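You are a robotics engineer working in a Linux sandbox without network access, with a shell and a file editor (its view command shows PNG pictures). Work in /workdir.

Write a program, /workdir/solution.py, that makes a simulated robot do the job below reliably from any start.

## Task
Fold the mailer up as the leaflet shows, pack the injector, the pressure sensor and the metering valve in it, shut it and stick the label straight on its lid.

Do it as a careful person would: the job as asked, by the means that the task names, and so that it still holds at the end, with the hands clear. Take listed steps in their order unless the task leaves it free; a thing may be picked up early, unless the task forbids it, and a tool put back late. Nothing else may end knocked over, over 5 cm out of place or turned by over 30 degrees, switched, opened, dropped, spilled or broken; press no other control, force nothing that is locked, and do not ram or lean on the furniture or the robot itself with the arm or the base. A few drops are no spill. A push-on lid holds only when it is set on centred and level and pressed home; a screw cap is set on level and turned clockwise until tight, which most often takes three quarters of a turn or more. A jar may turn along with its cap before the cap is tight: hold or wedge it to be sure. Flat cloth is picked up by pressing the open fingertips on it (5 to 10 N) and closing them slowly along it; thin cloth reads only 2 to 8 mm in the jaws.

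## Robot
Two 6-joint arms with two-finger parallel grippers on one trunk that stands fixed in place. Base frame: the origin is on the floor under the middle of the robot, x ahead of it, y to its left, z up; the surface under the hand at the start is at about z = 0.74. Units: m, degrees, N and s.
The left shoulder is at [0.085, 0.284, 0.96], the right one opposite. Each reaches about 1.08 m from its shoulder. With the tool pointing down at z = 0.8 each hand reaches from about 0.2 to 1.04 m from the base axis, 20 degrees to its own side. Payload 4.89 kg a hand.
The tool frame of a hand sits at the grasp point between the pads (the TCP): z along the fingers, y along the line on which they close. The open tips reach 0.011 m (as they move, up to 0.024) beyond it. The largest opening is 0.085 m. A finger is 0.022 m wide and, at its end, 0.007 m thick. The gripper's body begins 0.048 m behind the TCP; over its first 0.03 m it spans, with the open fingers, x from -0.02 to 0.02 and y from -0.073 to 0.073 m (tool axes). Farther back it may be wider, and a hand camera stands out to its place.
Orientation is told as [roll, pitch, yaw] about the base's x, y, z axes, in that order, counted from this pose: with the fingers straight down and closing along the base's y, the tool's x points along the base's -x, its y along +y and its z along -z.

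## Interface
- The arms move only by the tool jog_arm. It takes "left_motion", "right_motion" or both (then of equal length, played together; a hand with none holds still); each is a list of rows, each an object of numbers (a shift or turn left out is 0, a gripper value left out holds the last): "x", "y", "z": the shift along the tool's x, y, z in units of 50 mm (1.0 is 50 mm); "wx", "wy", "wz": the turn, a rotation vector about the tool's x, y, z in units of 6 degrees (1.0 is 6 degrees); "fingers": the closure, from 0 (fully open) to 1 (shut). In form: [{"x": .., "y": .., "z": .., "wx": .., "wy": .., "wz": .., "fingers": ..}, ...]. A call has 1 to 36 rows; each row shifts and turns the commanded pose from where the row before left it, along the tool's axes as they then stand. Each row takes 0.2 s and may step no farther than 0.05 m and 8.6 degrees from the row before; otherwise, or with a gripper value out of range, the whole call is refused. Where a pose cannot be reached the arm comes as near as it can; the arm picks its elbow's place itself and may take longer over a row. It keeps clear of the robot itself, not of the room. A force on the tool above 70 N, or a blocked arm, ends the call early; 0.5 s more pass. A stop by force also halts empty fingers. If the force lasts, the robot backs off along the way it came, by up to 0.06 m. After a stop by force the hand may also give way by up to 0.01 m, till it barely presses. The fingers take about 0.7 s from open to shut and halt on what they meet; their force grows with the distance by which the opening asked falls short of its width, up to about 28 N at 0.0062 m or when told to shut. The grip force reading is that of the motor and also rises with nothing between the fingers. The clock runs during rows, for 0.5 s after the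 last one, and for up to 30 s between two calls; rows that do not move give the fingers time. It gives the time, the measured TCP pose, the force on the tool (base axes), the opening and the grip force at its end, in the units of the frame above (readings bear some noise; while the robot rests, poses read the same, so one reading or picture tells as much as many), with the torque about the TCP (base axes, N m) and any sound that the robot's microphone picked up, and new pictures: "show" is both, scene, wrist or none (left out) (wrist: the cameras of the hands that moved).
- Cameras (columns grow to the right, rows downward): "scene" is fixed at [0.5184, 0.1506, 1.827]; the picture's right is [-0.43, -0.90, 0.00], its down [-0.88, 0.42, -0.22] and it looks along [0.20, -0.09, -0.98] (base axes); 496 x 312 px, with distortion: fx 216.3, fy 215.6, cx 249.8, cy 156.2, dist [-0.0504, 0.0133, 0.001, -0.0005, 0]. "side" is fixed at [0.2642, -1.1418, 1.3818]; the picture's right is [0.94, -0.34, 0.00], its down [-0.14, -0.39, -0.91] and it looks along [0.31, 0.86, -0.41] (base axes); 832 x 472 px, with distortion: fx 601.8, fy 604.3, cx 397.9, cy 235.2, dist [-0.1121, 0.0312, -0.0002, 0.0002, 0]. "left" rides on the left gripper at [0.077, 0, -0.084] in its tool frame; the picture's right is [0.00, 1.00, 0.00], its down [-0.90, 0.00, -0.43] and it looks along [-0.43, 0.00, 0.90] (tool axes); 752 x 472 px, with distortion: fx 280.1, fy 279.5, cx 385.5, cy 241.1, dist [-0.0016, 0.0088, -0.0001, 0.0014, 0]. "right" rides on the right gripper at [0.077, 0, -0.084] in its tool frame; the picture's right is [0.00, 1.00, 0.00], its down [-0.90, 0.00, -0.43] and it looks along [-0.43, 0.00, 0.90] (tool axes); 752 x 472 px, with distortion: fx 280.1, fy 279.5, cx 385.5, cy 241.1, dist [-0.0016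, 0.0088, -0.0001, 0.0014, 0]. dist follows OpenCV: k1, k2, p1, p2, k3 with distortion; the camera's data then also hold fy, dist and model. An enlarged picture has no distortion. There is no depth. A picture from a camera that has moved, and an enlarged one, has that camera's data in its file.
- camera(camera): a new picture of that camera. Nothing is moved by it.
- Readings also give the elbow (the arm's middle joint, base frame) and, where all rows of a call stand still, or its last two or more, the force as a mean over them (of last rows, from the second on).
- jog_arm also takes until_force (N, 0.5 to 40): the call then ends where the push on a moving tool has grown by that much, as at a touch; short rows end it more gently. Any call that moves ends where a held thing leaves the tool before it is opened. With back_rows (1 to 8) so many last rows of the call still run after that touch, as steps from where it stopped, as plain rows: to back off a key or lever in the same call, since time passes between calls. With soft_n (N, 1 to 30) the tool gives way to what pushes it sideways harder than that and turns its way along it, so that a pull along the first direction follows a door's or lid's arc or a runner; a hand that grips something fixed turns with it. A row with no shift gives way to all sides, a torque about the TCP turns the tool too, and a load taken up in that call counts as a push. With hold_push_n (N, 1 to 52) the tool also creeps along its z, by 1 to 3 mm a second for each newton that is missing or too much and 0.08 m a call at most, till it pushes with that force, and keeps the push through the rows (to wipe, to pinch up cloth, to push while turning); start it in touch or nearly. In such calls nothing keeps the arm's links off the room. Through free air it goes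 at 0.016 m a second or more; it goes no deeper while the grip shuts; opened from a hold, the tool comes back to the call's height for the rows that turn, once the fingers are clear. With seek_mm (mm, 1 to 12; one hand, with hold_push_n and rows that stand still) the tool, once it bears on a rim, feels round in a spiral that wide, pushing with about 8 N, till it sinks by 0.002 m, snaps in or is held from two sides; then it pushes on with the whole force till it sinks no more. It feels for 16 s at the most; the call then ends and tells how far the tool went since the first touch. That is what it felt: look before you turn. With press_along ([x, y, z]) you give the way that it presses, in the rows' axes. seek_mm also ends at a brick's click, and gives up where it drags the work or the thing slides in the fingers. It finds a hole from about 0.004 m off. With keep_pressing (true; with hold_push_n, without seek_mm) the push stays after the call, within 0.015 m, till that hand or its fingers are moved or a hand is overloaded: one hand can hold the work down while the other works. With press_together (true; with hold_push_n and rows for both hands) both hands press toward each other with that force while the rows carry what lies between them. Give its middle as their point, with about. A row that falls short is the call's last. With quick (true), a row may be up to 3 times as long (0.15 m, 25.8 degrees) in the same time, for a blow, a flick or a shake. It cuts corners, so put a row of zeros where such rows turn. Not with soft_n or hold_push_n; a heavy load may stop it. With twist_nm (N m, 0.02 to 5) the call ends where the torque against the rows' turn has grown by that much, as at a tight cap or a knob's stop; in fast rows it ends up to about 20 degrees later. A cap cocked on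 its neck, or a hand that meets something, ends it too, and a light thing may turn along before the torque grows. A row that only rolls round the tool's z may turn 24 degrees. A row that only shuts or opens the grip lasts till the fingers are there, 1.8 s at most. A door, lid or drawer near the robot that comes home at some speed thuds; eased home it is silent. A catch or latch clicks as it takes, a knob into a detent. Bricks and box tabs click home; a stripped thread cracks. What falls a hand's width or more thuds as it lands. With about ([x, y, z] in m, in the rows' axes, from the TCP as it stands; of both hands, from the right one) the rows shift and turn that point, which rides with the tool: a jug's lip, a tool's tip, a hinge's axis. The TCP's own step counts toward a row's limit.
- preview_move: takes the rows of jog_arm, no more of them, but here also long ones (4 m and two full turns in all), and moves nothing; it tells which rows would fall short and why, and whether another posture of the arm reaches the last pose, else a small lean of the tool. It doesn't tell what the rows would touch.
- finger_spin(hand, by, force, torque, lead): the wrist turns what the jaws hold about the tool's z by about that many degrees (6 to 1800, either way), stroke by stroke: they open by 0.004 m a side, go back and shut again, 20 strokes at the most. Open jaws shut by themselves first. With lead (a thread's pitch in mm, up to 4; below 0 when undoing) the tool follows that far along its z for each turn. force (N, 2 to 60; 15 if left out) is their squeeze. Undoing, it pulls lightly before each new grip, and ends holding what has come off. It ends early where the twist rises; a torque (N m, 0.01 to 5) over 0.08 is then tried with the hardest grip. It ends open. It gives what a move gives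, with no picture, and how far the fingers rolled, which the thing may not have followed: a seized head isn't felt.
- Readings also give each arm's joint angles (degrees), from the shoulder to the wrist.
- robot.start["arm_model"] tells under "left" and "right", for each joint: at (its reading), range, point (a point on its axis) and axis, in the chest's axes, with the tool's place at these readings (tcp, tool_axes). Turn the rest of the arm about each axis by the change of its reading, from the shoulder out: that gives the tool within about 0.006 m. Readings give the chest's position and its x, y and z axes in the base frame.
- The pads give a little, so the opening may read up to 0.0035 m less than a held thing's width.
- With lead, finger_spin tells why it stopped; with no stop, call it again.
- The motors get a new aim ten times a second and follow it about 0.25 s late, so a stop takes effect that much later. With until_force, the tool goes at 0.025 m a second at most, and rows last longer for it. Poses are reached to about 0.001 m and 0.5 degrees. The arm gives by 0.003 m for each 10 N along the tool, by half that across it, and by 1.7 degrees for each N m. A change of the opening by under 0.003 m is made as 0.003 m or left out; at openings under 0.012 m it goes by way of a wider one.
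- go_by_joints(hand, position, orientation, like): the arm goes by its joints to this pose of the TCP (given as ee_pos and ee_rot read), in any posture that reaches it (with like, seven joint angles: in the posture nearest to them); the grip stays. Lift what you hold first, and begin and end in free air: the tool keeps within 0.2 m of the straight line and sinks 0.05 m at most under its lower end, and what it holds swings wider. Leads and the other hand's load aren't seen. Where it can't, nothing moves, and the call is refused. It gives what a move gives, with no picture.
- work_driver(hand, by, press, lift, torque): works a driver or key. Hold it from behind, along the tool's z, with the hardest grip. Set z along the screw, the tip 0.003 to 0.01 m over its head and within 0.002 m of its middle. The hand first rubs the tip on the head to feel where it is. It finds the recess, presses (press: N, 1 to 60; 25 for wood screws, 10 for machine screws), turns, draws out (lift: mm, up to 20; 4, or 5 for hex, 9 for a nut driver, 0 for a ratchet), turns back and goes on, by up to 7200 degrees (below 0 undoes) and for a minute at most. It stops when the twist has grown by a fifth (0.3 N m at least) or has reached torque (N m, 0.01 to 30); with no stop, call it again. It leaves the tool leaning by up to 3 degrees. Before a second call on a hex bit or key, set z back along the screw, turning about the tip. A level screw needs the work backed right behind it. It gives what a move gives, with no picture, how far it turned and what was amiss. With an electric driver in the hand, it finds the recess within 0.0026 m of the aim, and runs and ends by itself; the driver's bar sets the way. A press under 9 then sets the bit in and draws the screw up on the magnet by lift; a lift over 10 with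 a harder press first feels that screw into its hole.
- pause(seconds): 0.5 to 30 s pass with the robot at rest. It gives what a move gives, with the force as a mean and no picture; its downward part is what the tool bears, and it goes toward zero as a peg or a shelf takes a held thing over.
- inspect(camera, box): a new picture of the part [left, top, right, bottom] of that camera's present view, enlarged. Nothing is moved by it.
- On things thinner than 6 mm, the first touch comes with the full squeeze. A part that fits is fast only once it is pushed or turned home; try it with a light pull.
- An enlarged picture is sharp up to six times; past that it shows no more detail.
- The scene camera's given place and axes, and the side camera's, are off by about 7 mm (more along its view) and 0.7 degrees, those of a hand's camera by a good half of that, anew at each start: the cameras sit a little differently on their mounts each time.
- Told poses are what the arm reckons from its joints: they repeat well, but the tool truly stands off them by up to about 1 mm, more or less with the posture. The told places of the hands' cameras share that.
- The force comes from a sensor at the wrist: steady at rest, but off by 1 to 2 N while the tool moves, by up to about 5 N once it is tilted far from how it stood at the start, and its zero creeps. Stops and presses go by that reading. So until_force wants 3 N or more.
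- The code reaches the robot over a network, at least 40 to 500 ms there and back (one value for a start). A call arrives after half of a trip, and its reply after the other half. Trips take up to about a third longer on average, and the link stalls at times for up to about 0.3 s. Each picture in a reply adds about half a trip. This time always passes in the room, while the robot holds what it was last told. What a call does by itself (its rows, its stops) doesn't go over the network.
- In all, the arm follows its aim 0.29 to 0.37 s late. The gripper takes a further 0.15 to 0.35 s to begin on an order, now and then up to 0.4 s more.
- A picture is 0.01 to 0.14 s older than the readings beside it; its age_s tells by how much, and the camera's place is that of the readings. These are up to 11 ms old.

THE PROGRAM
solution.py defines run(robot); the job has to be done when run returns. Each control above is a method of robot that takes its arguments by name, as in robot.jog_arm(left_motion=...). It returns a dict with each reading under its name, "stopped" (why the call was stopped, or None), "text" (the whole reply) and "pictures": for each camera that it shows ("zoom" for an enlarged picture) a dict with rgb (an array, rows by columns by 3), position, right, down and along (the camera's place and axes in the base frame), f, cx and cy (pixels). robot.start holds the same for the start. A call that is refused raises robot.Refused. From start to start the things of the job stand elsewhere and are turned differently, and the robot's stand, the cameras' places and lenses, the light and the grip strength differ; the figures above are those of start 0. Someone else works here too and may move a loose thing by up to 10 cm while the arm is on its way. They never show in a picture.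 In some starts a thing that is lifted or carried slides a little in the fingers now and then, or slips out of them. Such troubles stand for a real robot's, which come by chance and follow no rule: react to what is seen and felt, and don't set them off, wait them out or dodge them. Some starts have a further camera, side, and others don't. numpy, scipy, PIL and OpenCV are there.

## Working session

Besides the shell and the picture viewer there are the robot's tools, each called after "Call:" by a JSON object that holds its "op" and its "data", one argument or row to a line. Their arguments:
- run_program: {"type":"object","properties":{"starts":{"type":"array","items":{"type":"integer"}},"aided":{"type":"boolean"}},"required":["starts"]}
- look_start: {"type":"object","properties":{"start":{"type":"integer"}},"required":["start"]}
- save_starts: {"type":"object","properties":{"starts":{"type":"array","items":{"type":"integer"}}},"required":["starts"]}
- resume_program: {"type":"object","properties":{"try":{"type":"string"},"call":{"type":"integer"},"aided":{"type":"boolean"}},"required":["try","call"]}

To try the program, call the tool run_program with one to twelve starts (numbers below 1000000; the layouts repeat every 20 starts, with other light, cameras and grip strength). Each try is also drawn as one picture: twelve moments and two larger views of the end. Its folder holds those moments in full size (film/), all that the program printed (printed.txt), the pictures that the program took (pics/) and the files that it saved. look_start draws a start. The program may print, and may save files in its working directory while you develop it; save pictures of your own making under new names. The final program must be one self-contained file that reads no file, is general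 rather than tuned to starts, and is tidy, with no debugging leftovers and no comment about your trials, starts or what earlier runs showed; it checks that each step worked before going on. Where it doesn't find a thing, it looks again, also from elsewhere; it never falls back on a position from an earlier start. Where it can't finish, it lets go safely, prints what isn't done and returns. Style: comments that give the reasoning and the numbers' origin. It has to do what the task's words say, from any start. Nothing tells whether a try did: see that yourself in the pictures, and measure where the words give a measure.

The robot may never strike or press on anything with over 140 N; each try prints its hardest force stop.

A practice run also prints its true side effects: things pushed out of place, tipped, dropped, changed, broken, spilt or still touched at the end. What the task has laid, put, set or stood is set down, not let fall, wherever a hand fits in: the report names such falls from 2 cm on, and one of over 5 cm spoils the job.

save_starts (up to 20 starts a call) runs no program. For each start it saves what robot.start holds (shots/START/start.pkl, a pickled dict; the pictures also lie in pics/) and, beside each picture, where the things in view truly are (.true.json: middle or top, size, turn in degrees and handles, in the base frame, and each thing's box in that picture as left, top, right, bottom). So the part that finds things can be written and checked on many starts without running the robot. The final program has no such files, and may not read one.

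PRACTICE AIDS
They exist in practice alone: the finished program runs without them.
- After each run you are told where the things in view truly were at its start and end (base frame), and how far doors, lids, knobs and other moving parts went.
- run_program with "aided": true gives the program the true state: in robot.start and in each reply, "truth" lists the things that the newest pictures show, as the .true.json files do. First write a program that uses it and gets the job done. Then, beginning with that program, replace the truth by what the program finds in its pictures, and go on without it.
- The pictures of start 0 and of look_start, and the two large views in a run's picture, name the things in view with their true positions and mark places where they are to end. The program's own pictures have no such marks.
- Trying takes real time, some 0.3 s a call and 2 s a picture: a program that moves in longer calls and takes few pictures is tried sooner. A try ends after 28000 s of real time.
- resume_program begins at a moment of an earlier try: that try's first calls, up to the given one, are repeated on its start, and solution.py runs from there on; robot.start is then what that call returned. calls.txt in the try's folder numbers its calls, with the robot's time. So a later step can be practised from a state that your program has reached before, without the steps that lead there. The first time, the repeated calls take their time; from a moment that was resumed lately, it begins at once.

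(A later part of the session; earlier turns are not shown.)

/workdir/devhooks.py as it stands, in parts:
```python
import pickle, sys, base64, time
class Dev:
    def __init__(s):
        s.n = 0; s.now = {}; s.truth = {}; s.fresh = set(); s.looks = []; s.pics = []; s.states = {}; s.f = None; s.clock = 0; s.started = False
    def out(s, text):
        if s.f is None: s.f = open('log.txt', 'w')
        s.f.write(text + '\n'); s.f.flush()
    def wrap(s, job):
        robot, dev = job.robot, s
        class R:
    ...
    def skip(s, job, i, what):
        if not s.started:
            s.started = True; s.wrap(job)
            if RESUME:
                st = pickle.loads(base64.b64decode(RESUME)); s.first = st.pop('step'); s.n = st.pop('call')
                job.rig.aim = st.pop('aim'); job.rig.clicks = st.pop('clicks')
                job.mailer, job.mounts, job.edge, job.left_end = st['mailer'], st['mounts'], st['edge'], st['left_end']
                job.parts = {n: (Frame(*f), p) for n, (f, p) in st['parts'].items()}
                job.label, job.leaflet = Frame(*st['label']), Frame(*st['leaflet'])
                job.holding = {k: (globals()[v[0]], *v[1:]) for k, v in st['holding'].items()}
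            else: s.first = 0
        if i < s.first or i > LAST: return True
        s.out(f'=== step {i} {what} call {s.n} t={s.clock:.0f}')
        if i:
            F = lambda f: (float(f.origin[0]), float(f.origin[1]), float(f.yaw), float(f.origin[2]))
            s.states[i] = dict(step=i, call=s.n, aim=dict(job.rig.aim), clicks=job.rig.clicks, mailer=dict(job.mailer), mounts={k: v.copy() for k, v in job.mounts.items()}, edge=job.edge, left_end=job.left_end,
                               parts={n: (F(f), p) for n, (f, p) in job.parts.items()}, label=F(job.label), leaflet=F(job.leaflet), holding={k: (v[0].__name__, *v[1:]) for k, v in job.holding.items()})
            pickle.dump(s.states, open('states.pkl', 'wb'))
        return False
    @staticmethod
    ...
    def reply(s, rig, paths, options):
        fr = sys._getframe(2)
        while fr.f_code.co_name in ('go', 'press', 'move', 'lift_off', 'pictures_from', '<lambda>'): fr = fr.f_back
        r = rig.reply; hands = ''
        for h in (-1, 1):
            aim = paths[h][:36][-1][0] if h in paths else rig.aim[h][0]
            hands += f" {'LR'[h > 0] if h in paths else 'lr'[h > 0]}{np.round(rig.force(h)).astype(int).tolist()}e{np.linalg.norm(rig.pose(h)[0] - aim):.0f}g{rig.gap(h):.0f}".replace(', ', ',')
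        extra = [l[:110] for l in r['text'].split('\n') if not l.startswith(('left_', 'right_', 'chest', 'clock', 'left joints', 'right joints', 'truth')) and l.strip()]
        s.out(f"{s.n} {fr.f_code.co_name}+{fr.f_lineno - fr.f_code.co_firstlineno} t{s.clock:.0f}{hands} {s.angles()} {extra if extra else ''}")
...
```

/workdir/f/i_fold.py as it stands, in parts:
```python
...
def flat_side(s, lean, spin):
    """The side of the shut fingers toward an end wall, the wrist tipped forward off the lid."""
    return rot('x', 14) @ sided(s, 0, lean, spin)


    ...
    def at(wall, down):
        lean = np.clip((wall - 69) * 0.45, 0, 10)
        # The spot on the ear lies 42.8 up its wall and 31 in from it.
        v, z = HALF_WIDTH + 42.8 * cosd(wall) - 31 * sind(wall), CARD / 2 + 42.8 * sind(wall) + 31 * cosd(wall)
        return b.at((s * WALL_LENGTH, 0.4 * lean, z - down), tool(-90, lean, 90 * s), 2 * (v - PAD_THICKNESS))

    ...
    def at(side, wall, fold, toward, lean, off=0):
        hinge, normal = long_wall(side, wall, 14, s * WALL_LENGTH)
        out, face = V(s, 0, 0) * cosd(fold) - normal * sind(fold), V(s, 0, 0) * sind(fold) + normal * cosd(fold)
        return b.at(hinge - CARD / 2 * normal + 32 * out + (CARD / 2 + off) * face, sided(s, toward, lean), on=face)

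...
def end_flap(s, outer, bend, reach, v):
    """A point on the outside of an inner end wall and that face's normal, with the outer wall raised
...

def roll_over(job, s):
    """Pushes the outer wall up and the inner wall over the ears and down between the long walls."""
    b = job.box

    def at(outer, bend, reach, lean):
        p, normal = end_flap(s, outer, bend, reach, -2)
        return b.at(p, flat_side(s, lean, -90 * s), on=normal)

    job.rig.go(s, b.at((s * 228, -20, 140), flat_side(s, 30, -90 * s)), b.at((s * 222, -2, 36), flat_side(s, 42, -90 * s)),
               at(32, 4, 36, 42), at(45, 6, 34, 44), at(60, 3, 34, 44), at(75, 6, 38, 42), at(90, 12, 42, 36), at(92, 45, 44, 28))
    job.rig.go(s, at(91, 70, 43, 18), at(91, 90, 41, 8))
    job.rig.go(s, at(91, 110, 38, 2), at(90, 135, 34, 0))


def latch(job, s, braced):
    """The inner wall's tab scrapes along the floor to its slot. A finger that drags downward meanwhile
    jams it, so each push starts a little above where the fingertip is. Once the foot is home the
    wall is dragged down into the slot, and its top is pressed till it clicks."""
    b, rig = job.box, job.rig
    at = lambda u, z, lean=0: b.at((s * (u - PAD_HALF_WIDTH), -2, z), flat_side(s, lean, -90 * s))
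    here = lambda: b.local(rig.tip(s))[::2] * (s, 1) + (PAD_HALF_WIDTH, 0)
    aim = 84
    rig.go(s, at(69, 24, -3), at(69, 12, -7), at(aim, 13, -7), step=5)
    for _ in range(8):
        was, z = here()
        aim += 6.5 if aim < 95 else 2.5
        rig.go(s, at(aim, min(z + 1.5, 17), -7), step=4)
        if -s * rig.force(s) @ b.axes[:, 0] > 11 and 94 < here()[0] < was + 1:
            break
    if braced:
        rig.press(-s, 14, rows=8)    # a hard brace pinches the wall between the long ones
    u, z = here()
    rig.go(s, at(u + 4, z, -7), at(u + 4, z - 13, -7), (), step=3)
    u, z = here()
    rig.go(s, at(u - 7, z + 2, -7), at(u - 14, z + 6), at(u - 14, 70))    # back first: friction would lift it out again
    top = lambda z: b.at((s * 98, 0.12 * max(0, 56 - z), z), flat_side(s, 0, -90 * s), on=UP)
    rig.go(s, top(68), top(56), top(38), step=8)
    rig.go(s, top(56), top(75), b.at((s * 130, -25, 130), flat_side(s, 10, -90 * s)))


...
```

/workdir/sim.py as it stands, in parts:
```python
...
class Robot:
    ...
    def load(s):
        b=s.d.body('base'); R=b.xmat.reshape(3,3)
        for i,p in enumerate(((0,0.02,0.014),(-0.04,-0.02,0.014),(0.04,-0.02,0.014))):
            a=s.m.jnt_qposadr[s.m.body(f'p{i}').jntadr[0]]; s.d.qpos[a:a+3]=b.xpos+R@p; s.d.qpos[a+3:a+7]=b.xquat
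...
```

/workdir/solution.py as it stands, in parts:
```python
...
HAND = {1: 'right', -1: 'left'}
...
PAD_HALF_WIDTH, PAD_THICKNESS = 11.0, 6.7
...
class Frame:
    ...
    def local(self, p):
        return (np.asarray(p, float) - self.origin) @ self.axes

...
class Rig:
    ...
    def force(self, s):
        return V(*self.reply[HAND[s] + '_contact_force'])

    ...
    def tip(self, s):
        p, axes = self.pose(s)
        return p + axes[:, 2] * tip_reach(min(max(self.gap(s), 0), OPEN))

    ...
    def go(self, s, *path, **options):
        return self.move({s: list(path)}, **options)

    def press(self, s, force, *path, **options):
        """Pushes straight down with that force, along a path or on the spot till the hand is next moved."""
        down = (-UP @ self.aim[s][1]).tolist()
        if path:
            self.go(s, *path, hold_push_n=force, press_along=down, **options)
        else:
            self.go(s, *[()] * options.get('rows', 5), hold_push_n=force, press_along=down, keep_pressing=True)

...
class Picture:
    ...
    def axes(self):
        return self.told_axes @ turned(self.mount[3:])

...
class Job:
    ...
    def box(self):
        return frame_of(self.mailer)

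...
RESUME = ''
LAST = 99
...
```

```bash
cd /workdir && cat > rl.py <<'EOF'
"""rl.py RUN_startS STEP [max] : compact roll lines"""
import sys,re
L=open(f'runs/{sys.argv[1]}/log.txt').read().split('\n'); step=sys.argv[2]; mx=int(sys.argv[3]) if len(sys.argv)>3 else 99
on=False;n=0
for l in L:
    if l.startswith('=== step'): on=l.startswith(f'=== step {step} ')
    if on and ('roll_over' in l or 'latch' in l or l.startswith('#') or 'click' in l):
        s='r' if step=='8' else 'l'
        l=re.sub(r' t\d+ ',' ',l,1)
        l=re.sub(r' (?!%s(iw|ow|wt)|bw|fw)[a-z]+=-?\d+'%s,'',l)
        l=l.replace('the commanded pose is now the measured one','')
        print(l[:170]); n+=1
        if n>=mx: break
EOF
for s in 3 5 9 14; do python3 rl.py 054_start$s 8 16; done
```

```text
# try roll_in
157 roll_over+8 l[0,0,8]e4g20 R[1,-1,2]e1g0 riw=13 row=90 rwt=32 (564 -45 -90 t0) 
158 roll_over+10 l[1,1,7]e4g20 R[2,-1,3]e1g0 riw=13 row=90 rwt=70 (564 -45 -90 t0) 
159 roll_over+11 l[0,-1,8]e4g20 R[1,2,3]e2g0 riw=33 row=87 rwt=92 (564 -46 -90 t0) 
161 latch+8 l[-5,3,43]e3g26 R[2,6,5]e3g0 riw=67 row=89 rwt=93 (564 -46 -90 t0) 
162 latch+12 l[-5,2,43]e3g26 R[2,13,1]e4g0 riw=79 row=89 rwt=86 (564 -47 -90 t0) 
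163 latch+12 l[-5,0,43]e4g26 R[2,14,1]e4g0 riw=99 row=89 rwt=74 (564 -47 -90 t0) 
164 latch+12 l[0,0,6]e6g20 R[0,1,0]e3g0 riw=107 row=90 rwt=70 (564 -49 -90 t0) ['stops so far: 1, the hardest at 70 N', 'stopped in row 1 (left hand): the force on the to
# try roll_in
190 roll_over+8 l[1,-1,7]e4g20 R[1,-2,0]e1g0 riw=60 rwt=52 (601 -49 -91 t0) ['stops so far: 1, the hardest at 70 N']
191 roll_over+10 l[1,-1,8]e4g20 R[1,0,1]e1g0 riw=60 (601 -49 -91 t0) ['stops so far: 1, the hardest at 70 N']
192 roll_over+11 l[1,0,8]e4g20 R[0,0,1]e1g0 riw=60 row=50 (601 -49 -91 t0) ['stops so far: 1, the hardest at 70 N']
# try roll_in
207 roll_over+8 l[2,-1,8]e4g20 R[1,-2,0]e1g0 riw=60 rwt=52 (601 -49 -92 t0) ['stops so far: 2, the hardest at 70 N']
208 roll_over+10 l[1,-1,8]e4g20 R[1,-1,0]e0g0 riw=60 (601 -49 -92 t0) ['stops so far: 2, the hardest at 70 N']
209 roll_over+11 l[1,0,8]e4g20 R[1,0,0]e1g0 riw=60 row=50 (601 -49 -92 t0) ['stops so far: 2, the hardest at 70 N']
# try roll_in
179 roll_over+8 l[0,0,7]e4g21 R[-1,-2,1]e2g0 riw=14 row=90 rwt=31 (563 -51 -90 t0) 
180 roll_over+10 l[0,0,7]e4g21 R[0,-1,2]e2g0 riw=15 row=90 rwt=67 (563 -51 -90 t0) 
181 roll_over+11 l[0,0,7]e4g21 R[0,3,2]e2g0 riw=37 row=86 rwt=89 (563 -51 -90 t0) 
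183 latch+8 l[-8,2,44]e3g25 R[3,7,4]e3g0 riw=74 row=88 rwt=86 (564 -51 -90 t0) 
184 latch+12 l[-8,2,44]e3g25 R[2,12,-1]e4g0 riw=78 row=89 rwt=86 (564 -51 -90 t0) 
185 latch+12 l[-6,-2,43]e4g25 R[1,16,-1]e6g0 riw=93 row=89 rwt=77 (564 -52 -90 t0) 
186 latch+12 l[-6,-2,43]e4g25 R[0,6,0]e2g0 riw=110 row=90 rwt=70 (564 -52 -90 t0) 
187 latch+12 l[-6,-3,43]e4g25 R[2,13,-1]e4g0 riw=110 row=90 rwt=70 (564 -53 -90 t0) 
188 latch+16 L[1,-3,15]e4g22 r[0,8,0]e3g0 riw=110 row=90 rwt=70 (564 -54 -90 t0) 
189 latch+18 l[1,-2,14]e4g22 R[1,5,22]e10g0 riw=111 row=90 rwt=69 (564 -56 -90 t0) 
190 latch+20 l[-1,-1,15]e4g22 R[0,0,-1]e0g0 riw=65 rwt=49 (563 -56 -90 t0) 
191 latch+22 l[1,-2,14]e3g22 R[-14,-3,38]e17g0 riw=95 row=53 rwt=27 (563 -56 -90 t0) 
192 latch+23 l[1,-1,14]e3g22 R[0,0,-1]e1g0 bw=91 riw=64 rwt=44 (563 -56 -90 t0) 
# try roll_in
207 roll_over+8 l[2,0,4]e2g22 R[-1,0,0]e1g0 riw=64 row=51 rwt=44 (573 -55 -90 t0) 
# try roll_in
154 roll_over+8 l[2,-1,9]e4g21 R[-1,-1,1]e2g0 riw=14 row=90 rwt=30 (563 88 -89 t0) 
155 roll_over+10 l[1,-1,9]e4g21 R[0,1,2]e2g0 riw=14 row=90 rwt=68 (563 88 -89 t0) 
156 roll_over+11 l[-1,0,11]e4g21 R[0,2,3]e2g0 riw=34 row=86 rwt=90 (563 88 -89 t0) 
158 latch+8 l[-6,3,43]e4g22 R[3,7,4]e3g0 riw=72 row=88 rwt=87 (563 88 -89 t0) 
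159 latch+12 l[-6,2,43]e3g22 R[0,12,0]e3g0 riw=77 row=89 rwt=87 (563 87 -89 t0) 
160 latch+12 l[-5,-3,42]e4g22 R[1,19,0]e5g0 riw=86 row=89 rwt=82 (563 86 -89 t0) 
161 latch+12 l[-5,-4,42]e4g22 R[2,18,0]e5g0 riw=96 row=89 rwt=75 (563 86 -89 t0) 
162 latch+12 l[-6,-3,42]e4g22 R[1,10,0]e3g0 riw=110 row=90 rwt=70 (563 86 -90 t0) 
163 latch+12 l[-5,-3,42]e4g22 R[1,16,0]e4g0 riw=110 row=90 rwt=70 (563 85 -90 t0) 
164 latch+16 L[2,-4,14]e4g21 r[0,10,0]e3g0 riw=110 row=90 rwt=70 (563 83 -89 t0) 
165 latch+18 l[1,-5,13]e4g20 R[2,6,21]e11g0 riw=110 row=90 rwt=70 (564 82 -89 t0) 
166 latch+20 l[1,-2,14]e4g20 R[-1,0,0]e2g0 riw=64 rwt=49 (563 82 -89 t1) 
167 latch+22 l[0,-2,15]e4g20 R[-12,-4,35]e17g0 riw=93 row=53 rwt=29 (563 82 -89 t0) 
168 latch+23 l[-1,0,14]e4g20 R[0,1,0]e1g0 bw=89 riw=64 rwt=44 (563 82 -89 t0) 
# try roll_in
# try roll_in
148 roll_over+8 l[1,-1,6]e4g22 R[0,-2,1]e2g0 riw=14 row=90 rwt=32 (662 6 -89 t1) 
149 roll_over+10 l[0,-1,6]e4g22 R[1,1,2]e1g0 riw=12 row=90 rwt=71 (662 6 -89 t0) 
150 roll_over+11 l[0,-2,6]e4g22 R[0,4,2]e2g0 riw=34 row=87 rwt=92 (662 6 -89 t0) 
152 latch+8 l[-8,1,42]e2g27 R[2,7,5]e3g0 riw=67 row=89 rwt=93 (662 6 -89 t0) 
153 latch+12 l[-9,1,44]e3g25 R[0,14,0]e5g0 riw=72 row=89 rwt=90 (662 5 -89 t0) 
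154 latch+12 l[-7,-4,43]e4g27 R[0,18,0]e6g0 riw=88 row=89 rwt=80 (663 3 -89 t0) 
155 latch+12 l[-6,-5,43]e4g27 R[0,21,0]e7g0 riw=92 row=89 rwt=78 (663 3 -89 t0) 
156 latch+12 l[-4,-6,43]e4g27 R[0,20,-1]e7g0 riw=96 row=89 rwt=75 (663 1 -89 t0) 
157 latch+12 l[-3,-5,41]e5g27 R[-1,12,0]e4g0 riw=110 row=90 rwt=70 (663 1 -89 t0) 
158 latch+12 l[-4,-7,43]e5g25 R[0,16,0]e6g0 riw=110 row=90 rwt=70 (663 1 -89 t0) 
159 latch+16 L[3,-7,14]e4g22 r[0,12,0]e4g0 riw=110 row=90 rwt=70 (663 -1 -89 t0) 
160 latch+18 l[2,-6,14]e4g23 R[0,9,21]e11g0 riw=105 row=90 rwt=75 (663 -1 -89 t0) 
161 latch+20 l[-1,-3,15]e3g23 R[0,1,0]e1g0 riw=104 row=90 rwt=75 (662 0 -89 t1) 
162 latch+22 l[3,-3,13]e3g22 R[-13,0,32]e16g0 riw=85 row=90 rwt=94 (662 0 -89 t0) ['heard: click']
163 latch+23 l[-1,-3,15]e3g23 R[0,1,0]e1g0 bw=90 fw=91 rwt=94 (662 0 -89 t0) /workdir/rl.py:9: DeprecationWarning: 'count' is passed as positional argument
  l=re.sub(r' t\d+ ',' ',l,1)
/workdir/rl.py:9: DeprecationWarning: 'count' is passed as positional argument
  l=re.sub(r' t\d+ ',' ',l,1)
/workdir/rl.py:9: DeprecationWarning: 'count' is passed as positional argument
  l=re.sub(r' t\d+ ',' ',l,1)
/workdir/rl.py:9: DeprecationWarning: 'count' is passed as positional argument
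  l=re.sub(r' t\d+ ',' ',l,1)
```

```bash
cd /workdir && sed -i "s/' ',l,1)/' ',l,count=1)/" rl.py; sed -n '134,137p' runs/054_start0/calls.txt | cut -c1-400; grep -E '^16[0-9] ' runs/054_start3/log.txt | cut -c1-330; python3 rl.py 054_start10 9; python3 rl.py 054_start14 9; ls runs/054_start0 runs/054_start0/film
```

```text
134 247.2 s jog_arm
135 249.6 s jog_arm
136 251.8 s jog_arm
137 254.4 s jog_arm
160 roll_in+10 t286 L[-4,3,42]e3g25 r[0,2,2]e2g0 lbe=88 lfe=89 low=48 rbe=89 rfe=89 riw=34 row=87 rwt=92 (564 -46 -90 t0) 
161 latch+8 t289 l[-5,3,43]e3g26 R[2,6,5]e3g0 lbe=88 lfe=88 low=48 rbe=89 rfe=89 riw=67 row=89 rwt=93 (564 -46 -90 t0) 
162 latch+12 t290 l[-5,2,43]e3g26 R[2,13,1]e4g0 lbe=88 lfe=88 low=48 rbe=89 rfe=89 riw=79 row=89 rwt=86 (564 -47 -90 t0) 
163 latch+12 t291 l[-5,0,43]e4g26 R[2,14,1]e4g0 lbe=88 lfe=88 low=48 rbe=89 rfe=89 riw=99 row=89 rwt=74 (564 -47 -90 t0) 
164 latch+12 t292 l[0,0,6]e6g20 R[0,1,0]e3g0 lbe=87 lfe=88 low=48 rbe=89 rfe=90 riw=107 row=90 rwt=70 (564 -49 -90 t0) ['stops so far: 1, the hardest at 70 N', 'stopped in row 1 (left hand): the force on the tool passed its limit at 70 N (the readings are from after the ']
165 back_off+5 t294 l[1,-1,6]e1g20 R[1,0,1]e1g0 lbe=86 lfe=87 low=48 rbe=89 rfe=89 riw=106 row=90 rwt=70 (565 -50 -91 t2) ['stops so far: 1, the hardest at 70 N']
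166 back_off+5 t296 l[1,-1,6]e1g20 R[0,0,0]e0g0 bw=90 fw=92 lbe=86 lfe=87 low=46 (565 -50 -91 t1) ['stops so far: 1, the hardest at 70 N']
167 back_off+5 t298 L[1,0,0]e3g18 r[1,0,0]e0g0 fw=89 lbe=85 lfe=86 low=46 (564 -50 -91 t0) ['stops so far: 1, the hardest at 70 N']
168 back_off+5 t299 L[1,0,-1]e0g18 r[1,0,0]e0g0 lbe=85 riw=106 row=90 rwt=70 (564 -50 -91 t0) ['stops so far: 1, the hardest at 70 N']
169 look+5 t303 L[0,1,0]e0g18 R[0,-1,0]e1g0 rfe=89 riw=106 row=90 rwt=70 (564 -50 -91 t0) ['stops so far: 1, the hardest at 70 N']
# try roll_in
165 roll_over+8 L[1,0,3]e1g0 r[-3,-2,39]e6g0 bw=89 fw=86 liw=13 lwt=32 (612 -12 -89 t0) 
166 roll_over+10 L[2,0,3]e1g0 r[-2,-1,39]e6g0 liw=12 low=90 lwt=72 (612 -12 -89 t0) 
167 roll_over+11 L[2,-4,2]e1g0 r[-2,-1,39]e6g0 liw=33 low=88 lwt=96 (612 -12 -89 t0) 
168 latch+8 L[1,-11,0]e3g0 r[-2,-1,39]e6g0 liw=65 low=89 lwt=96 (612 -12 -89 t0) 
169 latch+12 L[0,-9,-1]e3g0 r[-3,0,39]e6g0 liw=91 low=89 lwt=78 (612 -12 -89 t0) 
170 latch+12 L[0,-6,-1]e1g0 r[-2,-1,39]e6g0 liw=109 low=90 lwt=71 (612 -12 -89 t0) 
171 latch+12 L[1,-11,-4]e4g0 r[-3,0,39]e6g0 liw=109 low=90 lwt=72 (612 -12 -89 t0) 
172 latch+18 L[1,-10,16]e8g0 r[-2,0,39]e6g0 liw=101 low=90 lwt=80 (612 -12 -89 t0) 
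173 latch+20 L[1,0,0]e1g0 r[-6,0,40]e5g0 liw=99 low=90 lwt=80 (612 -12 -89 t0) ['heard: click']
174 latch+22 L[-13,2,34]e16g0 r[-3,0,38]e6g0 liw=85 low=90 lwt=94 (612 -12 -89 t0) 
175 latch+23 L[0,0,0]e0g0 r[-5,-2,39]e5g0 bw=89 fw=85 lwt=94 (612 -12 -89 t0) 
# try roll_in
177 roll_over+8 L[-1,-1,2]e1g0 r[-2,-1,40]e5g0 bw=89 fw=86 liw=13 lwt=33 (661 0 -89 t0) 
178 roll_over+10 L[0,-1,1]e1g0 r[-2,0,40]e5g0 liw=12 low=90 lwt=72 (661 0 -89 t0) 
179 roll_over+11 L[1,-4,2]e1g0 r[-2,0,40]e5g0 liw=31 low=88 lwt=97 (661 0 -89 t0) 
180 latch+8 L[-2,-12,-1]e3g0 r[-2,0,40]e5g0 liw=64 low=89 lwt=96 (661 0 -89 t0) 
181 latch+12 L[-1,-11,-1]e2g0 r[-2,0,40]e5g0 liw=92 low=89 lwt=77 (661 0 -89 t0) 
182 latch+12 L[0,-9,-2]e2g0 r[-2,0,40]e5g0 liw=109 low=90 lwt=69 (661 0 -89 t0) 
183 latch+12 L[0,-12,-3]e3g0 r[-2,1,40]e5g0 liw=109 low=90 lwt=72 (661 0 -89 t0) 
184 latch+12 L[0,-18,-4]e5g0 r[-2,2,40]e5g0 liw=109 low=90 lwt=72 (661 1 -89 t0) 
185 latch+18 L[-1,-11,15]e8g0 r[-1,2,39]e5g0 liw=101 low=90 lwt=80 (661 1 -89 t0) 
186 latch+20 L[-1,-1,-1]e1g0 r[-6,0,41]e5g0 liw=99 low=90 lwt=80 (661 1 -89 t0) 
187 latch+22 L[-14,1,33]e16g0 r[-2,1,39]e5g0 liw=85 low=90 lwt=94 (661 1 -89 t0) ['heard: click']
188 latch+23 L[0,-1,-1]e1g0 r[-5,0,40]e5g0 bw=89 fw=85 lwt=94 (661 1 -89 t0) 
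runs/054_start0:
calls.txt
film
film.png
log.txt
looks.pkl
pics
printed.txt
solution.py
states.pkl

runs/054_start0/film:
00_0s.png
01_25s.png
02_43s.png
03_72s.png
04_99s.png
05_118s.png
06_149s.png
07_180s.png
08_225s.png
09_280s.png
10_329s.png
11_393s.png
```

```bash
cd /workdir && cat clear.py | head -70; grep -n "def " sim.py | head -40
```

```text
"""IK along the dry-run trace: reach, arm-to-arm and arm-to-table clearance for each call"""
import pickle, sys, numpy as np, kin, re
def caps(h,q):
    p,R,pts,ax=kin.fk(h,q); z=R[:,2]
    sh,el,w1,w2,w3=pts[1:]; a=ax[1]*(1 if h=='right' else 1)
    el2=el+a*((w1-el)@a); fl=p-z*0.145
    return [('upper',sh,el,.06),('fore',el2,w1,.045),('w1',w1,w2,.04),('w2',w2,w3,.04),('w3',w3-z*.0,fl,.04),('hand',fl,p-z*.1,.038),('cam',p+R@[.079,0,-.095],p+R@[.03,0,-.1],.016),('knuck',p+R@[0,.045,-.065],p+R@[0,-.045,-.065],.02)]
T=np.linspace(0,1,9)[:,None]
def dist(A,B):
    best=(9,'')
    for n,a,b,r in A:
        P=a+(b-a)*T
        for m,c,d,s in B:
            t=np.clip((P-c)@(d-c)/((d-c)@(d-c)+1e-12),0,1)[:,None]; e=np.linalg.norm(P-c-t*(d-c),axis=1).min()-r-s
            if e<best[0]: best=(e,n+'/'+m)
    return best
if __name__=='__main__':
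    tr=pickle.load(open('/tmp/dry/trace.pkl','rb')); names={int(l.split()[0]):l.split()[1] for l in open('/tmp/dry/log.txt') if l[0].isdigit()}
    edge=float(sys.argv[1])/1000; lim=float(sys.argv[2]) if len(sys.argv)>2 else 60
    q={h:kin.ik(h,np.array(p),kin.DOWN)[0] for h,p in (('left',(.69,.39,1)),('right',(.53,-.17,1.05)))}; C={h:caps(h,q[h]) for h in q}
    import itertools
    for n,g in itertools.groupby(tr,lambda t:t[0]):
        g=list(g); L=[t for t in g if t[1]=='left']; Rr=[t for t in g if t[1]=='right']; rows=list(itertools.zip_longest(L,Rr)); worst=(9,'',0); err=0; tab=(9,''); xm=9; ds=[]; jump=0
        for i,row in enumerate(rows):
            for t in row:
                if t:
                    h=t[1]; q1,e=kin.ik(h,t[2],t[3],q[h],25); jump=max(jump,abs(q1-q[h]).max()); q[h]=q1; err=max(err,e); C[h]=caps(h,q[h])
                    for nm,a,b,r in C[h][1:5]:
                        P=a+(b-a)*T; d=(np.hypot(np.maximum(edge-P[:,0],0),np.maximum(P[:,2]-.74,0))-r).min(); tab=min(tab,(d,nm)); xm=min(xm,np.hypot(np.maximum(P[:,0]-.17,0),np.maximum(P[:,2]-.797,0)).min())
            d=dist(C['left'],C['right']); ds.append(round(d[0]*1000)); worst=min(worst,(*d,i+1))
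        if worst[0]*1000<lim or err>1e-3 or tab[0]<.03 or xm<.085 or jump>20: print(n,names.get(n),f'arms {worst[0]*1000:.0f} {worst[1]} row {worst[2]}/{len(rows)} err {err*1000:.0f} table {tab[0]*1000:.0f} {tab[1]} plate {xm*1000:.0f} jump {jump:.0f}', ds if '-v' in sys.argv else '')
6:def mirror(p): return [(-a,b) for a,b in p]
23:def f(a): return ' '.join(f'{x:.6g}' for x in np.ravel(a))
24:def ext(g): 
26:def build(edge,o,yaw,mu,parts):
28:    def body(n):
47:            def prism(n,pts,w):
49:            def bar(a,b,r): return [(c[0]+r*math.cos(t),c[1]+r*math.sin(t)) for c in (a,b) for t in np.arange(8)*math.pi/4+0.2]
66:def _drive():
77:    def __init__(s,edge=0.55,o=(0.57,0),yaw=-90,keep=0.55,mu=0.45,noise=0.0,seed=0,quiet=False):
92:    def opening(s,h): return float((s.d.site(h+'tip1').xpos-s.d.site(h+'tip-1').xpos)@s.d.xmat[s.b[h]].reshape(3,3)[:,1])
93:    def tick(s,n):
118:    def pose(s,h): return s.d.xpos[s.b[h]]-s.bias[h], s.d.xmat[s.b[h]].reshape(3,3).copy()
119:    def truth(s):
124:    def reply(s,stopped):
130:    def reach(s,h):
133:    def jog_arm(s,left_motion=None,right_motion=None,until_force=None,hold_push_n=None,press_along=None,keep_pressing=False,show=None,**kw):
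137:        def creep(h,N,ax):
174:    def pause(s,seconds): s.tick(int(seconds*200)); return s.reply(None)
175:    def camera(s,camera): return s.reply(None)
176:    def inspect(s,camera,box): return s.reply(None)
177:    def preset(s,angles):
182:    def load(s):
186:    def contacts(s):
190:    def view(s,az,el,at=None,span=0.5,W=420,Hh=300):
200:    def shot(s,tag,az=30,el=25,**kw):
203:    def film(s,path='v/sim.png'):
208:    def save(s,name):
210:    def restore(s,name):
```

```bash
cd /workdir && cat > build.py <<'EOF'
"""build.py [final] [last=N] [steps=N] [over=0/1] [resume=RUN_startS:STEP,...] [extra=file]"""
import sys, glob, re, pickle, base64
o = dict(a.split('=') if '=' in a else (a, 1) for a in sys.argv[1:])
src = ''.join(open(f).read() for f in sorted(glob.glob('f/[a-z]_*.py')))
if 'final' in o:
    src = ''.join(l for l in src.splitlines(True) if not l.rstrip().endswith('#dev'))
    assert 'DEV' not in src
else:
    res = ''
    if 'resume' in o:
        sts = []
        for item in o['resume'].split(','):
            run, step = item.split(':'); st = pickle.load(open(f'runs/{run}/states.pkl', 'rb'))[int(step)]
            if 'clock' not in st: st['clock'] = float(re.search(rf'=== step {step} .* t=(\d+)', open(f'runs/{run}/log.txt').read()).group(1))
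            print('resume', run, 'call', st['call']); sts.append(st)
        res = base64.b64encode(pickle.dumps(sts)).decode()
    src += f"\n\nRESUME = {res!r}\nLAST = {o.get('last', 99)}\nCOUNT = {o.get('steps', 99)}\nOVERRIDE = {o.get('over', 0)}\n" + open('devhooks.py').read()
    if 'extra' in o: src += open(o['extra']).read()
compile(src, 'solution.py', 'exec'); open('solution.py', 'w').write(src); print(len(src.splitlines()), 'lines')
EOF
python3 - <<'EOF'
s=open('devhooks.py').read()
s=s.replace("st = pickle.loads(base64.b64decode(RESUME)); s.first","s.clock = job.robot.start['clock']; st = min(pickle.loads(base64.b64decode(RESUME)), key=lambda st: abs(st['clock'] - s.clock) + sum(np.linalg.norm(st['aim'][h][0] - job.rig.aim[h][0]) for h in HAND)); s.first")
s=s.replace("if i < s.first or i > LAST: return True","if i < s.first or i > LAST + 1 or i > s.first + COUNT: return True")
s=s.replace("dict(step=i, call=s.n,","dict(step=i, call=s.n, clock=s.clock,")
s=s.replace("""open('states.pkl', 'wb'))
        return False""","""open('states.pkl', 'wb'))
        return i > LAST or i >= s.first + COUNT""")
s=s.replace("s.started = True; s.wrap(job)","s.started = True; s.job = job; s.wrap(job)")
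s=s.replace("""        extra = [l[:110]""","""        if fr.f_code.co_name in TIPS:
            for h in paths: hands += ' @' + ','.join(f'{c:.1f}' for c in s.job.box.local(rig.tip(h)))
        extra = [l[:110]""")
s=s.replace("class Dev:","TIPS = {'latch', 'roll_over', 'seat_tab'}\nclass Dev:")
s=s.replace("if not l.startswith(('left_',","if not l.startswith(('stops so far', 'left_',")
open('devhooks.py','w').write(s)

s=open('f/i_fold.py').read()
old=s[s.index("    at = lambda u, z, lean=0: b.at((s * (u - PAD_HALF_WIDTH), -2, z)"):s.index("    top = lambda z:")]
new='''    at = lambda u, z, lean=-7: b.at((s * (u - PAD_HALF_WIDTH), 6, z), flat_side(s, lean, -90 * s))
    here = lambda: b.local(rig.tip(s))[::2] * (s, 1) + (PAD_HALF_WIDTH, 0)
    aim = 84
    rig.go(s, at(69, 24, -3), at(69, 13), at(aim, 14), step=5)
    for _ in range(8):
        was, z = here()
        aim += 6.5 if aim < 95 else 2.5
        rig.go(s, at(aim, min(z + 1.5, 17)), step=4)
        if -s * rig.force(s) @ b.axes[:, 0] > 11 and 94 < here()[0] < was + 1:
            break
    clicks = rig.clicks
    u, z = here()
    for down in (3, 6, 9):
        rig.go(s, at(u + 4, z - down), (), step=3)
    if braced:
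        rig.press(-s, 14, rows=8)    # a hard brace pinches the wall between the long ones
    u, z = here()
    for down in (3, 6):
        rig.go(s, at(u + 3, z - down), (), step=3)
    u, z = here()
    rig.go(s, at(u - 3, z - 2), (), (), step=2)
    rig.go(s, at(u - 8, z - 1), (), (), step=3)
    rig.go(s, at(u - 14, z + 6, 0), at(u - 14, 70, 0))    # back first: friction would lift it out again
'''
s=s.replace(old,new)
s=s.replace("p, normal = end_flap(s, outer, bend, reach, -2)\n        return b.at(p, flat_side(s, lean, -90 * s), on=normal)","p, normal = end_flap(s, outer, bend, reach, 2)\n        return b.at(p, flat_side(s, lean, -90 * s), on=normal)")
open('f/i_fold.py','w').write(s)
EOF
python3 build.py over=1 steps=1 resume=054_start0:8,054_start5:8,054_start9:8,054_start3:8
```

```text
resume 054_start0 call 112
resume 054_start5 call 165
resume 054_start9 call 140
resume 054_start3 call 143
1599 lines
```

Call:
{"op": "resume_program", "data": {
  "try": "054_start9",
  "call": 140,
  "aided": true
}}

```text
start 9: the program ran to its end; ended at 453 s after 122 calls; force stops 0; side effects: none; picture: runs/055_start9/film.png
truly, at the start (base frame, m): mailer middle [0.644, 0.036, 0.741], turned -117.0 degrees; injector middle [0.598, 0.285, 0.75], turned -75.0 degrees; mailer inside top [0.647, 0.034, 0.743], turned -117.0 degrees; pressure sensor middle [0.676, 0.292, 0.752], turned -73.0 degrees; metering valve middle [0.779, 0.284, 0.751], turned -69.0 degrees; label middle [0.629, -0.345, 0.816], turned -52.0 degrees; mailer right inner wall middle [0.557, -0.132, 0.741], turned to 0.0 degrees (shut 90.0, open 0.0); mailer left inner wall middle [0.731, 0.203, 0.741], turned to 0.0 degrees (shut 90.0, open 0.0); mailer right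 wall top middle [0.57, -0.106, 0.741], turned to 0.0 degrees (shut 90.0, open 0.0); mailer right outer wall middle [0.584, -0.08, 0.741], turned to -0.0 degrees (shut 90.0, open 0.0); mailer left front ear middle [0.634, 0.177, 0.741], turned to -0.0 degrees (shut 90.0, open 0.0); mailer left wall top middle [0.717, 0.177, 0.741], turned to -0.0 degrees (shut 90.0, open 0.0); mailer right front ear middle [0.522, -0.038, 0.741], turned to -0.0 degrees (shut 90.0, open 0.0); mailer right back ear middle [0.654, -0.106, 0.741], turned to 0.0 degrees (shut 90.0, open 0.0); label feeder middle [0.67, -0.312, 0.777], turned -52.0 degrees; mailer left outer wall middle [0.704, 0.151, 0.741], turned to -0.0 degrees (shut 90.0, open 0.0)
truly, at the end (base frame, m): mailer middle [0.568, 0.084, 0.741], turned -90.0 degrees; injector middle [0.597, 0.457, 0.75], turned -90.0 degrees; mailer inside top [0.572, 0.084, 0.743], turned -90.0 degrees; pressure sensor middle [0.68, 0.431, 0.752], turned -72.0 degrees; metering valve middle [0.815, 0.299, 0.751], turned -68.0 degrees; label middle [0.629, -0.345, 0.816], turned -52.0 degrees; mailer left lid wing middle [0.659, 0.195, 0.833], turned to -1.4 degrees (shut 90.0, open 0.0); mailer right lid wing middle [0.658, -0.027, 0.833], turned to 0.0 degrees (shut 90.0, open 0.0); mailer tuck flap middle [0.688, 0.084, 0.897], turned to 0.2 degrees (shut 90.0, open 0.0); mailer left inner wall middle [0.569, 0.25, 0.8], turned to 1.2 degrees (shut 90.0, open 0.0); mailer right inner wall middle [0.568, -0.054, 0.79], turned to 63.9 degrees (shut 90.0, open 0.0); mailer left wall top middle [0.568, 0.229, 0.779], turned to 1.2 degrees (shut 90.0, open 0.0); mailer right front ear middle [0.53, -0.018, 0.772], turned to 82.9 degrees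 (shut 90.0, open 0.0); mailer left front ear middle [0.53, 0.186, 0.772], turned to 84.9 degrees (shut 90.0, open 0.0); mailer lid middle [0.658, 0.084, 0.833], turned to -0.8 degrees (shut 90.0, open 0.0); mailer right wall top middle [0.568, -0.069, 0.767], turned to 41.3 degrees (shut 90.0, open 0.0)
truly, parts that move: mailer right inner wall turns from 90 (shut) to 0 (open) degrees: 0 at the start, 0 to 110.4 on the way, 63.9 at the end; mailer left inner wall turns from 90 (shut) to 0 (open) degrees: 0 at the start, 0 to 11.7 on the way, 1.2 at the end; mailer right wall top turns from 90 (shut) to 0 (open) degrees: 0 at the start, -0.1 to 76.1 on the way, 41.3 at the end; mailer right outer wall turns from 90 (shut) to 0 (open) degrees: -0 at the start, -0 to 102.4 on the way, 11.6 at the end; mailer left front ear turns from 90 (shut) to 0 (open) degrees: -0 at the start, -6.6 to 170.7 on the way, 84.9 at the end; mailer left wall top turns from 90 (shut) to 0 (open) degrees: -0 at the start, -0.1 to 13.4 on the way, 1.2 at the end; mailer right front ear turns from 90 (shut) to 0 (open) degrees: -0 at the start, -6.6 to 172 on the way, 82.9 at the end; mailer right back ear turns from 90 (shut) to 0 (open) degrees: 0 at the start, -1 to 172 on the way, 64.9 at the end
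Not done (roll_in): roll in the right end wall; roll in the left end wall; fold in the left wing; fold in the right wing; fold in the tuck flap; pack the metering valve; pack the pressure sensor; pack the injector; shut the lid; stick on the label
```

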